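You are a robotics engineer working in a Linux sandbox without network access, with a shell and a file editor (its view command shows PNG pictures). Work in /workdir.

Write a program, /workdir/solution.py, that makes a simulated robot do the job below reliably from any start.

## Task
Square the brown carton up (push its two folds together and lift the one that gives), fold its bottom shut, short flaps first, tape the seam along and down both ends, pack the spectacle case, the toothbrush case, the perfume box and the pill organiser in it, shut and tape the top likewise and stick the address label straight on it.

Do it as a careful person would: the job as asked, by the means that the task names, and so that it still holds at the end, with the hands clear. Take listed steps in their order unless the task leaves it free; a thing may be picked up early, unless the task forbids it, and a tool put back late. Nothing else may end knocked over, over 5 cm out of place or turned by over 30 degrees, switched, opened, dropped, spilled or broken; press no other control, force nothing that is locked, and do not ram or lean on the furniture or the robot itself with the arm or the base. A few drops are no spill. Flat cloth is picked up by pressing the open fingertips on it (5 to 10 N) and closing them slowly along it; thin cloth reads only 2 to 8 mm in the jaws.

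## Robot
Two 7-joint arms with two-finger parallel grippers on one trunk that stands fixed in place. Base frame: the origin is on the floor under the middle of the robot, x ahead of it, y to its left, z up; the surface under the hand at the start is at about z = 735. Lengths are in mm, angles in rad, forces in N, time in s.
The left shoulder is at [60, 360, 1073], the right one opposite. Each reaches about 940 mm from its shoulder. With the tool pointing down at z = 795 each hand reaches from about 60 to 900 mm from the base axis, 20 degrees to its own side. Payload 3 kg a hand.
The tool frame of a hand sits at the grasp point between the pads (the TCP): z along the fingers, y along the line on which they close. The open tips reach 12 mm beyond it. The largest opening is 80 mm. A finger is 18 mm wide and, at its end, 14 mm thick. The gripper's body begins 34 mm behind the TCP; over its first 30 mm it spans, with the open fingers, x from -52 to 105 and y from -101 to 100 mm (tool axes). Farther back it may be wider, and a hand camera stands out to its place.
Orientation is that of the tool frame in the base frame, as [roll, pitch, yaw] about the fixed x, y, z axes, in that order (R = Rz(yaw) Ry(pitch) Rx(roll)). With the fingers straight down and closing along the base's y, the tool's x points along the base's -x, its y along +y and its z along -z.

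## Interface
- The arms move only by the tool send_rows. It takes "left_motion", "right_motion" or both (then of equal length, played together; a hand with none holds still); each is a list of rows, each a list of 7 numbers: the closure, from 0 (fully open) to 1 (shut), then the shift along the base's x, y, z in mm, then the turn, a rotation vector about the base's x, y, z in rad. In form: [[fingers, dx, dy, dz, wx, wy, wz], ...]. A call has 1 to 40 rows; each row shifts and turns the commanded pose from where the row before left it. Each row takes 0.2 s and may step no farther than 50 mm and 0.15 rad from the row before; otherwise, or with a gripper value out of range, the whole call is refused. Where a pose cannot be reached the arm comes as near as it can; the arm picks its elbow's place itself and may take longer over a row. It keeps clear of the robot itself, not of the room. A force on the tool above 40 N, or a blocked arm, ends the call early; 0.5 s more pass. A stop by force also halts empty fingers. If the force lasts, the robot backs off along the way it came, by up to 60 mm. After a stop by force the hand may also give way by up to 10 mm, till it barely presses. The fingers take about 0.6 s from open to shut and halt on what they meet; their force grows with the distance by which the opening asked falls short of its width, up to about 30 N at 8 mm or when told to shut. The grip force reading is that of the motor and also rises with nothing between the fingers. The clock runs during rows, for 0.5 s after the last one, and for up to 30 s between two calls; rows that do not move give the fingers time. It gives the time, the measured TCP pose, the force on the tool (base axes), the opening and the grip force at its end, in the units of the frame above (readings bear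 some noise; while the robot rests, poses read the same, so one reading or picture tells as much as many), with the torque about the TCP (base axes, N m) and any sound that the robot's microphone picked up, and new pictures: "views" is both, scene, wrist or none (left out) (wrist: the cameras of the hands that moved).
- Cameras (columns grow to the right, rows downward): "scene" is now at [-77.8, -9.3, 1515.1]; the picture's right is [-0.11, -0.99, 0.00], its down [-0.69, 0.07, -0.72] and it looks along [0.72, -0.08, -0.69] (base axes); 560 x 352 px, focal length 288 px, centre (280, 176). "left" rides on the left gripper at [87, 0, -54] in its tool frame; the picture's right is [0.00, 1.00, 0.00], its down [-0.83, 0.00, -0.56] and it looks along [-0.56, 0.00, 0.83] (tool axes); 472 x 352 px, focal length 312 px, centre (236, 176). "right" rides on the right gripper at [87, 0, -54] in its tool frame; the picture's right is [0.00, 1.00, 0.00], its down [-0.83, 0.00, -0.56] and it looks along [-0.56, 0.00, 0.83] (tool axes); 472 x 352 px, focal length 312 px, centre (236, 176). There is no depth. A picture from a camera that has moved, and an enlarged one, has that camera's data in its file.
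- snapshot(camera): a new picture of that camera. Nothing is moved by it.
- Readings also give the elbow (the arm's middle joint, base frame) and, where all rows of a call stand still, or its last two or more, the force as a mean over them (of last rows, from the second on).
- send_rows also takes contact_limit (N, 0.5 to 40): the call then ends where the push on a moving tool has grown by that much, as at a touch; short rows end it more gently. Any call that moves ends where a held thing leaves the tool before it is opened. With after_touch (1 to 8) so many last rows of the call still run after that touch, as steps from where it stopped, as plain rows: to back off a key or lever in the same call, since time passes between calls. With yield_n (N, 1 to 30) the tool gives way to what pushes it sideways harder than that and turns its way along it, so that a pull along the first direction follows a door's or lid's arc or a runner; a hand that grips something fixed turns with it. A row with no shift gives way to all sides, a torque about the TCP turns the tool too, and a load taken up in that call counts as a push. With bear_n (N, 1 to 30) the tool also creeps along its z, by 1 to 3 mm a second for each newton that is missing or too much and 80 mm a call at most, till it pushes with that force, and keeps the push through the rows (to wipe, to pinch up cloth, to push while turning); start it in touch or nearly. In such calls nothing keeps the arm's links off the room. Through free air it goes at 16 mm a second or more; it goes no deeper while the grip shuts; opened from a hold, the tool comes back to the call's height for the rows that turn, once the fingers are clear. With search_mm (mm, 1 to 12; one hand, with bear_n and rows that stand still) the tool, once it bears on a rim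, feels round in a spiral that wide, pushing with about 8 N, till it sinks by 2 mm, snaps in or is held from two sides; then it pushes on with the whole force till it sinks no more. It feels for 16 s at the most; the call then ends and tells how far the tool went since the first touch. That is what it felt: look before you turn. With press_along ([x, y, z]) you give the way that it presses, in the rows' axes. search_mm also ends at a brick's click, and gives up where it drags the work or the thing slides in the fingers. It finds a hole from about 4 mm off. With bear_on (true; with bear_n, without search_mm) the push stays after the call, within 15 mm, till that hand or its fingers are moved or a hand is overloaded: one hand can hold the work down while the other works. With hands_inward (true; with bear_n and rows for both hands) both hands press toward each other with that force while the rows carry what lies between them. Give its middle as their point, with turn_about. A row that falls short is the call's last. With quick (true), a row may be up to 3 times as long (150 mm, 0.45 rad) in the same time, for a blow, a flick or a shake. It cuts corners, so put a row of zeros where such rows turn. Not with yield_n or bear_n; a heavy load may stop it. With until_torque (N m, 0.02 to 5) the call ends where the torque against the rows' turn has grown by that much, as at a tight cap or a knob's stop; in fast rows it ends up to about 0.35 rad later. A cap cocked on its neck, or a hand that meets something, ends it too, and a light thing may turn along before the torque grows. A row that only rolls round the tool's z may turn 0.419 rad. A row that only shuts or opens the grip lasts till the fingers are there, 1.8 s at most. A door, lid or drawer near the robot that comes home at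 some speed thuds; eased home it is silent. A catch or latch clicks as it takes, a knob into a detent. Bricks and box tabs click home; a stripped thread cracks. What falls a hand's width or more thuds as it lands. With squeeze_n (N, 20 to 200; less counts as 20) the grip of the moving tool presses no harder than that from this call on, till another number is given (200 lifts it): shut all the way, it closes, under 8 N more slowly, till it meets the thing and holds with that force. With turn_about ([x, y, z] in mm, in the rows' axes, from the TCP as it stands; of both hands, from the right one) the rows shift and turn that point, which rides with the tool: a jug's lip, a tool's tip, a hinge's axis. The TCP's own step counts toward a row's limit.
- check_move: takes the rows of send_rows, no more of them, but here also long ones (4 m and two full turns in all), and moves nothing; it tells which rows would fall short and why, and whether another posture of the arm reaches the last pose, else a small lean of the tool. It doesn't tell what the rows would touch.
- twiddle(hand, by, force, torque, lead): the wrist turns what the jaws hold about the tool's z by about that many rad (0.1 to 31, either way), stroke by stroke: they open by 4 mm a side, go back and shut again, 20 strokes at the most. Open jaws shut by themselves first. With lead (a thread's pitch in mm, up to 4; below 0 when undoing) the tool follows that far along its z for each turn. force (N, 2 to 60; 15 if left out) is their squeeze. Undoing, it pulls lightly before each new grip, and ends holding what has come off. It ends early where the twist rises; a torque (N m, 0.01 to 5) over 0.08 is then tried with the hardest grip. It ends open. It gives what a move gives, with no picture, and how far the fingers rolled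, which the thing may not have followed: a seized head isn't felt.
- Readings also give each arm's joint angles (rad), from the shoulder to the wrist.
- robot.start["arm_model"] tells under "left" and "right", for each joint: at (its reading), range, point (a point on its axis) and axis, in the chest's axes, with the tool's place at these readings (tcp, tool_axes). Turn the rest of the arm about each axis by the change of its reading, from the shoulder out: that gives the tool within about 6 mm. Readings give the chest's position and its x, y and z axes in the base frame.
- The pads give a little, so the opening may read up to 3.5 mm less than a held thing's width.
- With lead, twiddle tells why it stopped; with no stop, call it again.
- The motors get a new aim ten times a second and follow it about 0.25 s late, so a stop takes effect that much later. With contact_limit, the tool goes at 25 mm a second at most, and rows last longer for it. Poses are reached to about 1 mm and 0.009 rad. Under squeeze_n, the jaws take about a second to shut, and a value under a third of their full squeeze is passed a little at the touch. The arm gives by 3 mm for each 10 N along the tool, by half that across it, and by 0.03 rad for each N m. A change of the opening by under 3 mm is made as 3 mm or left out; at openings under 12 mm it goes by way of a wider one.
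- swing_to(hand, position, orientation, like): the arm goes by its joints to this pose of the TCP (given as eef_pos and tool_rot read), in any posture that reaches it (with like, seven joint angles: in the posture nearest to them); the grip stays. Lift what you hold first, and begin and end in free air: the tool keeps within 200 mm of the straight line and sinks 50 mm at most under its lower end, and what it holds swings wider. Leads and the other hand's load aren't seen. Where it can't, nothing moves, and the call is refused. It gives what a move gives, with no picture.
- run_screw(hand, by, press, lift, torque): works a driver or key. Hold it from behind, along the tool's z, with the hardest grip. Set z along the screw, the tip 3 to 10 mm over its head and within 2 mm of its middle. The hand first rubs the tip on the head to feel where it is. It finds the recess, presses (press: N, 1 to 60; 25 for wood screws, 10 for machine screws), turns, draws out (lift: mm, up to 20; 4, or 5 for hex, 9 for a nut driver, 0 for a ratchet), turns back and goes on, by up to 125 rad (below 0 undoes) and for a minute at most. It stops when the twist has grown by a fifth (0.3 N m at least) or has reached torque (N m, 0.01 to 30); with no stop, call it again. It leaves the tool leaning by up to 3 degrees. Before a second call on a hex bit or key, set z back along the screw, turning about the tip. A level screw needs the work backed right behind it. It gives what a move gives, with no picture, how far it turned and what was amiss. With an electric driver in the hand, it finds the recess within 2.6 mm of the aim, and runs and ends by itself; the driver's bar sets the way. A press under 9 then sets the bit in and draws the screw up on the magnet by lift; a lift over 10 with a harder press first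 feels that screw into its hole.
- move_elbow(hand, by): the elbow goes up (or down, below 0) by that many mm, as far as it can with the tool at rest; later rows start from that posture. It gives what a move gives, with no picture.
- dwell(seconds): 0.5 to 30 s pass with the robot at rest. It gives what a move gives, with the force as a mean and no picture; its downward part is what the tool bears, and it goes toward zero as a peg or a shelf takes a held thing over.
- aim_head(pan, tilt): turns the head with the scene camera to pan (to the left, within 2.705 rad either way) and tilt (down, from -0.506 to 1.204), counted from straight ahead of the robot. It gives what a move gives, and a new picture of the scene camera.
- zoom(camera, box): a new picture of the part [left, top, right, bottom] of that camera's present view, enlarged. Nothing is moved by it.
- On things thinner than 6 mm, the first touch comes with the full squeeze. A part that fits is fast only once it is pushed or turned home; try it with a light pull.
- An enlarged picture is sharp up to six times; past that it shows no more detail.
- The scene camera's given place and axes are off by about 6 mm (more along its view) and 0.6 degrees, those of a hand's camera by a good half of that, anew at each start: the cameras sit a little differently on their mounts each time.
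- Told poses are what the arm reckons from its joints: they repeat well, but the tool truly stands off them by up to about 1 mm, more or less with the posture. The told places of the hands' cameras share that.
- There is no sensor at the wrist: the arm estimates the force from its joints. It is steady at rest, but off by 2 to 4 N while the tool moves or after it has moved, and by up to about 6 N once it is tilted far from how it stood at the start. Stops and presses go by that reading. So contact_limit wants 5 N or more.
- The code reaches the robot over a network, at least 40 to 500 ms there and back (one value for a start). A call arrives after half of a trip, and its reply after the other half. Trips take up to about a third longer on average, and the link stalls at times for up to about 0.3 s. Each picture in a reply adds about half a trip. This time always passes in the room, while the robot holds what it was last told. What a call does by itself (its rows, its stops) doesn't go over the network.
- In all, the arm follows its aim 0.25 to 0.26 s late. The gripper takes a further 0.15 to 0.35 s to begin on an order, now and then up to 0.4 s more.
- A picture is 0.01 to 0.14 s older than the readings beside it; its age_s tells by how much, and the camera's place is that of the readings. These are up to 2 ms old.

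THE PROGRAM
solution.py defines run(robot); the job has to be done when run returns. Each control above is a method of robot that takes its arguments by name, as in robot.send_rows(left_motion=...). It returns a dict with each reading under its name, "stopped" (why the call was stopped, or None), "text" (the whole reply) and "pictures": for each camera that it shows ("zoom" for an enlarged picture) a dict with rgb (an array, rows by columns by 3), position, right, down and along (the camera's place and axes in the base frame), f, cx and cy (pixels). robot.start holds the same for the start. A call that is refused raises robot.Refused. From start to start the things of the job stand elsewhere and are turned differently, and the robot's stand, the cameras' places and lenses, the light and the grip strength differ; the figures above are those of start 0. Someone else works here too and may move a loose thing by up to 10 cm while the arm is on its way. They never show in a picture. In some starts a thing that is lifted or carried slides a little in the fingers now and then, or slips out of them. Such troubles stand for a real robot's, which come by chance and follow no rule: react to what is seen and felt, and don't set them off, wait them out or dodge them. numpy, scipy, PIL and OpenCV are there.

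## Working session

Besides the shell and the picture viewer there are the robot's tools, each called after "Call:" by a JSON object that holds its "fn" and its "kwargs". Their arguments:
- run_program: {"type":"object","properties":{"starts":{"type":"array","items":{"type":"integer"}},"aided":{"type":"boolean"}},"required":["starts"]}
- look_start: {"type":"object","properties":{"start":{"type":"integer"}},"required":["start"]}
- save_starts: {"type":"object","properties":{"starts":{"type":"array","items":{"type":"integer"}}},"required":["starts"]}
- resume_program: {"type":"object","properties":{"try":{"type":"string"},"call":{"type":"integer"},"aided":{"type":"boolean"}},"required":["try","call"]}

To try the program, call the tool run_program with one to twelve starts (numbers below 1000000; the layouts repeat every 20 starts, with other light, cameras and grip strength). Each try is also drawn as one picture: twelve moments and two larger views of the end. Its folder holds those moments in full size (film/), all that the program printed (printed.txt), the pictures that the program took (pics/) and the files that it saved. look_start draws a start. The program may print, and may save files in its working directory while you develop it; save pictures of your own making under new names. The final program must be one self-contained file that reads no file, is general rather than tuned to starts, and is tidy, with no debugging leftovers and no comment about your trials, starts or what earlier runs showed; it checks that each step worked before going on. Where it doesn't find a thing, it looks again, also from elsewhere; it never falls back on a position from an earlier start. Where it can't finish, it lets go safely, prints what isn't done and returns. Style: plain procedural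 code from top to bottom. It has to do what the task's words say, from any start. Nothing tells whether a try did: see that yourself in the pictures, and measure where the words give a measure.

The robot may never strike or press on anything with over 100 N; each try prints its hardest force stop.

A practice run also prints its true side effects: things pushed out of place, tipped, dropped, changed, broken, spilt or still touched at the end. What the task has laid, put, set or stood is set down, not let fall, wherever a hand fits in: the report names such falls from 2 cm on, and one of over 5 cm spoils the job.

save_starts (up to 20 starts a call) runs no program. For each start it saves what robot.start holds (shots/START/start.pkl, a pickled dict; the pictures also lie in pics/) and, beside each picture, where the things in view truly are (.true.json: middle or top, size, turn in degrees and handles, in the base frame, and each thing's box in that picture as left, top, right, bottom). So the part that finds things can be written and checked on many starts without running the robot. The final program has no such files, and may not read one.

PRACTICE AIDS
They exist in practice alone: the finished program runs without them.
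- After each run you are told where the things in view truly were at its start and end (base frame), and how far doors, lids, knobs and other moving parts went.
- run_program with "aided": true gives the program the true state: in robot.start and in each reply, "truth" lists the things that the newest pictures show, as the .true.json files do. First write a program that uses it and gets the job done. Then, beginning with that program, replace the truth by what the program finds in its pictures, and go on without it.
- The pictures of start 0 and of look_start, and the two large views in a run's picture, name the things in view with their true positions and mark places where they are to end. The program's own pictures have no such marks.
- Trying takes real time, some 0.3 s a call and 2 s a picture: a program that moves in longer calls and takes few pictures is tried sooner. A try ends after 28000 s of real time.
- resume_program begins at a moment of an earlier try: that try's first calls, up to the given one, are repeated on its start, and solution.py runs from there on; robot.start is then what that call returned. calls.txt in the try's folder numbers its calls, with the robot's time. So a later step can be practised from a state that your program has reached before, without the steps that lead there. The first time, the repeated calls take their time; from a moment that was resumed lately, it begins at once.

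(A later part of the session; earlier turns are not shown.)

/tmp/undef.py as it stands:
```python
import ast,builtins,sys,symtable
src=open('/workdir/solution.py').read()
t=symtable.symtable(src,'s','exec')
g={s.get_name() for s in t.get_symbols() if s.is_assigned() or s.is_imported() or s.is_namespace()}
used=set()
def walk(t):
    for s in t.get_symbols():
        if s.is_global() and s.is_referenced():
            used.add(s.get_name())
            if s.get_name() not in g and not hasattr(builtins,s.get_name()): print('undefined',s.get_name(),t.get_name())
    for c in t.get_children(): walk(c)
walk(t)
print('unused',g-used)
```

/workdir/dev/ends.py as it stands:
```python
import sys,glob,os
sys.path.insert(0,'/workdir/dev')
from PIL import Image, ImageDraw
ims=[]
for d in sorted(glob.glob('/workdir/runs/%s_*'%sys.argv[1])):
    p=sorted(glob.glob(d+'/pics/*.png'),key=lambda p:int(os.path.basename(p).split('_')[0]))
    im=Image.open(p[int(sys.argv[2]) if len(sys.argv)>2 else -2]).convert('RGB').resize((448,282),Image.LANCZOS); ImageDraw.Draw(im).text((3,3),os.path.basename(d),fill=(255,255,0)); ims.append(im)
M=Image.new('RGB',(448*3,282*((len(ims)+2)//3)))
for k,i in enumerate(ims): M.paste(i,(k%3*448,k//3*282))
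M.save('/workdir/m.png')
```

```bash
cd /workdir && python3 dev/full.py 177 && cp m.png /tmp/full177.png && python3 dev/ends.py 177 && cp m.png /tmp/ends177.png; awk '$2>40 {printf "%s:%d:%s ", $1,$2,substr($NF,1,2)}' runs/177_start193/calls.txt
```

```text
25:41:sn 26:42:zo 27:43:sn 28:43:zo 29:44:sn 30:45:zo 31:46:sn 32:46:zo 33:47:sn 34:48:zo 35:51:sn 36:51:zo 37:52:zo 38:56:sw 39:58:se 40:59:zo 41:59:sn 42:65:se 43:68:se 44:70:se 45:72:se 46:74:se 47:78:se 48:79:se 49:81:se 50:83:se 51:83:zo 52:84:sn 53:87:sw 54:92:sw 55:93:se 56:97:sw 57:99:se 58:99:zo 59:100:sn 60:100:sn 61:102:se 62:108:se 63:109:se 64:111:se 65:114:se 66:117:se 67:121:se 68:124:se 69:126:se 70:127:zo 71:130:se 72:130:zo 73:133:se 74:133:zo 75:136:se 76:140:se 77:142:se 78:147:se 79:149:se 80:152:sw 81:156:sw 82:156:zo 83:157:zo 84:163:sw 85:165:se 86:169:sw 87:171:se 88:172:zo 89:180:se 90:185:sw 91:190:sw 92:190:zo 93:192:zo 94:195:sw 95:196:se 96:197:zo 97:199:se 98:201:se 99:205:se 100:207:se 101:208:se 102:212:sw 103:212:zo 104:217:sw 105:218:se 106:224:sw 107:226:se 108:226:zo 109:232:se 110:235:se 111:238:se 112:240:se 113:245:se 114:249:se 115:253:se 116:254:se 117:257:se 118:259:se 119:262:se 120:264:se 121:267:se 122:268:se 123:269:se 124:271:se 125:271:zo 126:276:sw 127:279:se 128:281:se 129:283:se 130:287:sw 131:288:zo 132:290:se 133:295:sw 134:296:se 135:297:zo 136:297:sn 137:310:se 138:312:se 139:313:sn 140:315:se 141:317:se 142:319:sw 143:321:sw 144:323:sw 145:325:sw 146:326:sw 147:327:se 148:330:se 149:330:sn 150:334:se 151:335:sn 152:336:se 153:338:se 154:339:se 155:340:se 156:345:se 157:347:se 158:348:se 159:350:se 160:351:se 161:356:se 162:358:se 163:360:se 164:362:se 165:370:se 166:374:se 167:376:se 168:377:se 169:379:se 170:380:se 171:381:se 172:384:se 173:393:se 174:395:se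 175:395:sn 176:397:sw 177:399:sw 178:401:sw 179:403:sw 180:405:sw 181:406:se 182:408:se 183:411:se 184:414:se 185:415:se 186:417:se 187:417:zo 188:418:sn 189:426:sw 190:430:sw 191:430:zo 192:431:zo 193:434:sw 194:437:se 195:437:sn 196:440:sw 197:445:sw 198:446:se 199:447:sn 200:451:sw 201:452:zo 202:453:zo 203:453:zo 204:454:zo 205:455:zo 206:456:zo 207:458:zo 208:459:zo 209:465:sw 210:467:se 211:472:sw 212:473:se 213:474:zo 214:476:se 215:479:se 216:482:se 217:488:se 218:492:se 219:494:se 220:495:se 221:496:se 222:498:se 223:500:se 224:501:se 225:503:se 226:505:se 227:508:sw 228:511:sw 229:512:zo 230:512:zo 231:513:zo 232:514:zo 233:517:zo 234:517:zo 235:518:zo 236:519:zo 237:521:zo 238:521:zo 239:522:zo 240:526:sw 241:527:se 242:530:sw 243:532:se 244:532:zo 245:538:se 246:544:se 247:547:sw 248:550:sw 249:550:zo 250:551:zo 251:552:zo 252:555:sw 253:557:se 254:557:zo 255:558:sn 256:560:se 257:563:sw 258:564:zo 259:567:sw 260:568:se 261:569:zo 262:571:se 263:573:se 264:577:se 265:579:se 266:581:se 267:583:sw 268:583:zo 269:584:zo 270:588:sw 271:589:se 272:590:zo 273:590:sn 274:597:se 275:599:se 276:601:se 277:605:se 278:607:se 279:611:se 280:612:se 281:614:se 282:615:se 283:616:zo 284:616:sn 285:620:sw 286:620:zo 287:624:sw 288:625:se 289:625:zo 290:628:se 291:630:se 292:634:se 293:636:se 294:637:se 295:639:sw 296:640:zo 297:643:sw 298:645:se 299:645:zo 300:646:sn 301:652:se 302:655:se 303:657:se 304:659:se 305:661:sw 306:662:sw 307:664:sw 308:665:se 309:673:se 310:676:se 311:679:se 312:682:se 313:684:se 314:684:sn 315:688:sw 316:688:zo 317:689:zo 318:692:sw 319:694:se 320:694:zo 321:695:sn 322:702:se 323:704:se 324:706:se 325:708:se 326:710:sw 327:712:sw 328:714:sw 329:716:se 330:724:se 331:727:se 332:728:se 333:731:se 334:732:sw 335:734:se 336:734:sn 337:738:sw 338:738:zo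 339:739:zo 340:743:sw 341:744:se 342:745:zo 343:745:sn 344:752:se 345:754:se 346:756:se 347:759:se 348:760:sw 349:762:sw 350:763:sw 351:765:sw 352:766:sw 353:767:se 354:775:se 355:778:se 356:780:se 357:782:se 358:784:sw 359:785:se 360:786:sn 361:788:sw 362:789:zo 363:790:zo 364:793:sw 365:795:se 366:795:zo 367:796:sn 368:803:se 369:805:se 370:807:se 371:809:se 372:811:sw 373:813:sw 374:814:sw 375:816:sw 376:817:sw 377:819:sw 378:820:se 379:828:se 380:831:se 381:833:se 382:835:se 383:836:sw 384:838:se 385:839:sn 386:842:sw 387:843:zo 388:847:sw 389:849:se 390:849:zo 391:852:se 392:854:se 393:858:se 394:860:se 395:861:se 396:865:sw 397:865:zo 398:870:sw 399:871:se 400:877:sw 401:879:se 402:879:zo 403:885:se 404:888:se 405:892:se 406:894:se 407:901:se 408:906:se 409:912:se 410:914:se 411:916:se 412:918:se 413:921:se 414:923:se 415:926:se 416:928:se 417:929:se 418:931:se 419:931:zo 420:936:sw 421:939:sw 422:941:se 423:944:se 424:946:se 425:949:sw 426:950:zo 427:953:se 428:956:sw 429:958:se 430:958:zo 431:959:sn 432:970:se 433:972:se 434:973:sn 435:975:se 436:977:se 437:980:sw 438:982:sw 439:984:sw 440:986:sw 441:988:sw 442:989:se 443:991:se 444:992:sn 445:995:se 446:996:sn 447:997:se 448:999:se 449:1000:se 450:1005:se 451:1007:se 452:1008:se 453:1010:se 454:1011:se 455:1012:se 456:1017:se 457:1019:se 458:1021:se 459:1023:se 460:1030:se 461:1035:se 462:1037:se 463:1038:se 464:1040:se 465:1041:se 466:1042:se 467:1045:se 468:1053:se 469:1055:se 470:1056:sn 471:1058:sw 472:1060:sw 473:1062:sw 474:1064:sw 475:1067:sw 476:1068:se 477:1069:se 478:1073:se 479:1076:se 480:1077:se 481:1079:se 482:1079:zo 483:1080:sn 484:1087:sw 485:1091:sw 486:1092:zo 487:1093:zo 488:1095:sw 489:1097:se 490:1097:sn 491:1101:sw 492:1104:sw 493:1106:se 494:1107:sn 495:1111:sw 496:1115:sw 497:1117:se 498:1118:zo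 499:1118:sn 500:1126:se 501:1128:se 502:1130:se 503:1131:se 504:1137:se 505:1137:zo 506:1142:sw 507:1143:se 508:1147:sw 509:1149:se 510:1155:se 511:1157:se 512:1159:se 513:1162:se 514:1165:se 515:1168:se 516:1170:se 517:1174:sw 518:1178:sw 519:1179:zo 520:1180:zo 521:1180:zo 522:1181:zo 523:1185:sw 524:1187:se 525:1189:se 526:1190:se 527:1193:se 528:1194:se 529:1196:se 530:1198:se 531:1200:se 532:1202:se 533:1203:se 534:1206:se 535:1207:se 536:1209:se 537:1211:se 538:1213:se 539:1214:se 540:1217:se 541:1218:se 542:1220:se 543:1222:se 544:1224:se 545:1226:se 546:1228:se 547:1229:se 548:1232:se 549:1233:se 550:1235:se 551:1236:se 552:1239:se 553:1240:se 554:1242:se 555:1244:se 556:1246:se 557:1248:se 558:1250:se 559:1252:se 560:1254:se 561:1255:se 562:1258:se 563:1259:se 564:1261:se 565:1263:se 566:1265:se 567:1266:se 568:1269:se 569:1270:se 570:1272:se 571:1274:se 572:1277:sw 573:1278:zo 574:1279:zo 
```

View /tmp/full177.png

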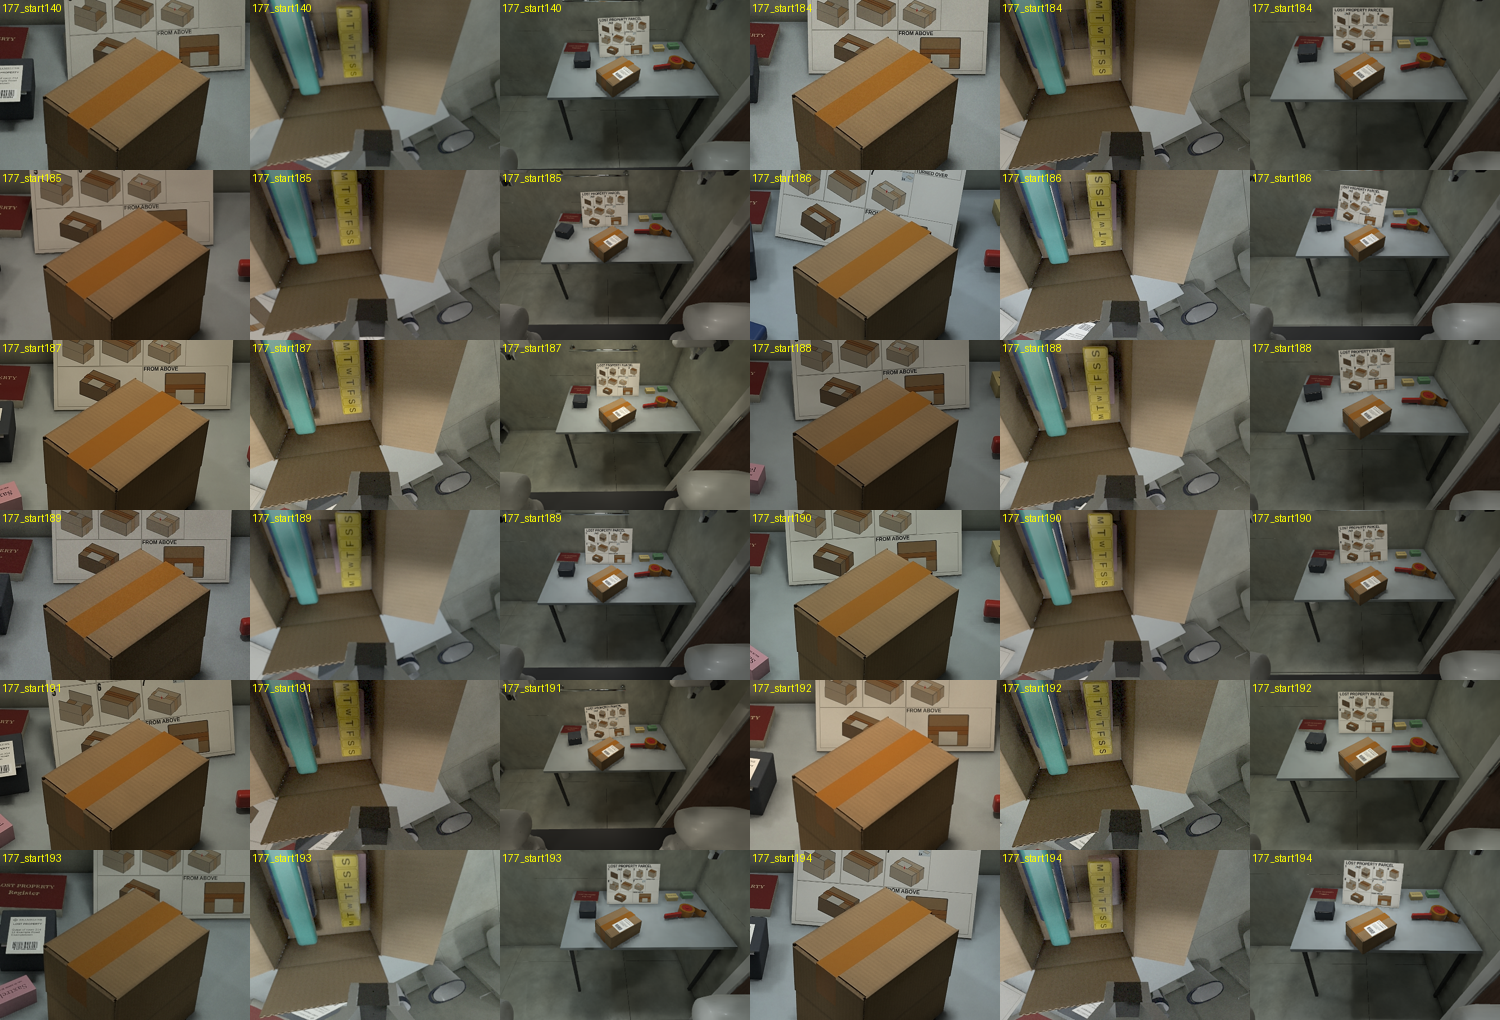

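View /tmp/ends177.png

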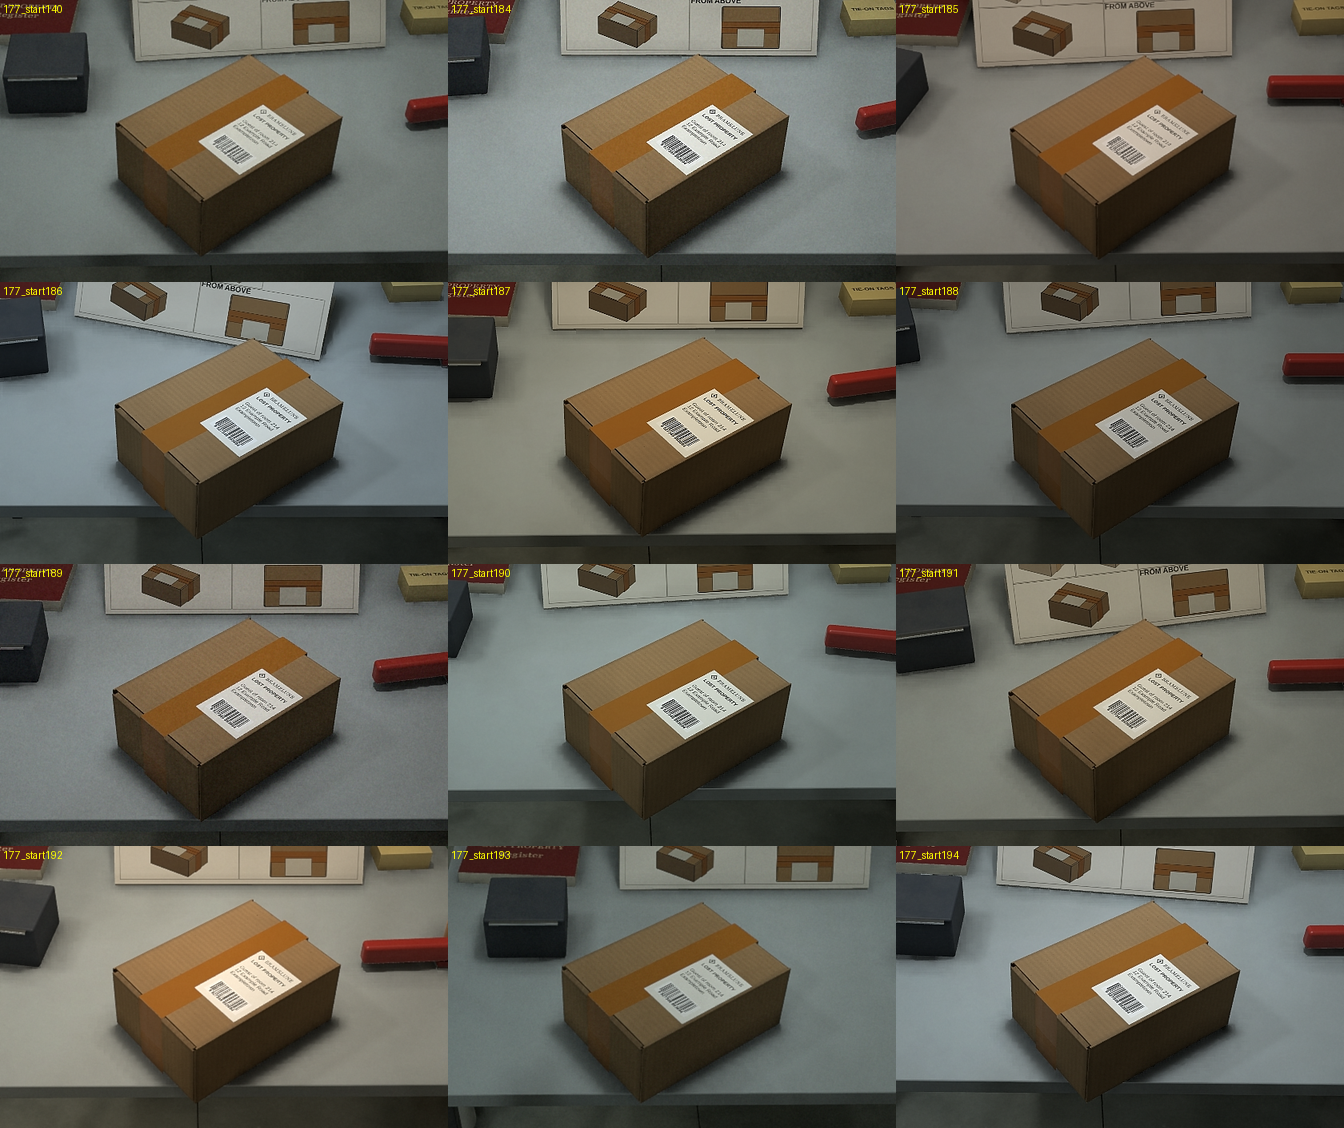

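```bash
cd /workdir && cmp solution.py runs/177_start194/solution.py && cmp solution.py runs/176_start172/solution.py && echo "same as tested"; grep -n -i -E "open\(|pickle|truth|\.save|imwrite|imread|debug|todo|trial|start [0-9]|run [0-9]|time\.sleep" solution.py; grep -n -E "^(import|from) |print\(" solution.py; python3 /tmp/undef.py; cat runs/176_start*/printed.txt runs/177_start*/printed.txt | sed 's/row [0-9]* ([a-z]* hand)//' | cut -c1-120 | sort | uniq -c
```

```text
same as tested
473:                trials = values + np.eye(3, len(values))[[0, 1, 2, 0, 1, 2]] * vec(1, 1, .6, -1, -1, -.6)[:, None] * step
474:                scores = [cover(trial) for trial in trials]
477:                values, best = trials[np.argmax(scores)], max(scores)
7:from functools import partial
8:from itertools import product
10:import cv2
11:import numpy as np
12:from scipy.optimize import least_squares
13:from scipy.spatial.transform import Rotation
972:            print('While letting go,', trouble)
981:            print('Trying again, because', trouble)
1359:    balls = np.vstack([swept(route) for route in routes] + [footprint(wish)])
1365:def footprint(place):
1389:        needed = [hands(goal, slice(None)), footprint(site)] + [specks(flat_carton(*goal)) + vec(0, 0, 0, 8)] * int(cramped)
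1770:            print('Leaving the tape gun for later, because', trouble)
2018:            print('Stopping, because', trouble)
2019:            print('Not done:', '; '.join(step[0] for step in STEPS[done:]))
2021:    print('The carton is packed, taped and labelled.')
unused {'run', 'pack'}
     24 The carton is packed, taped and labelled.
      1 Trying again, because a move was stopped: stopped in : the force on the tool passed its limit at 40 N (the readings are 
      7 Trying again, because a move was stopped: stopped in : the held thing left the tool; the commanded pose is now the measu
      1 Trying again, because the fingers missed the perfume box
```

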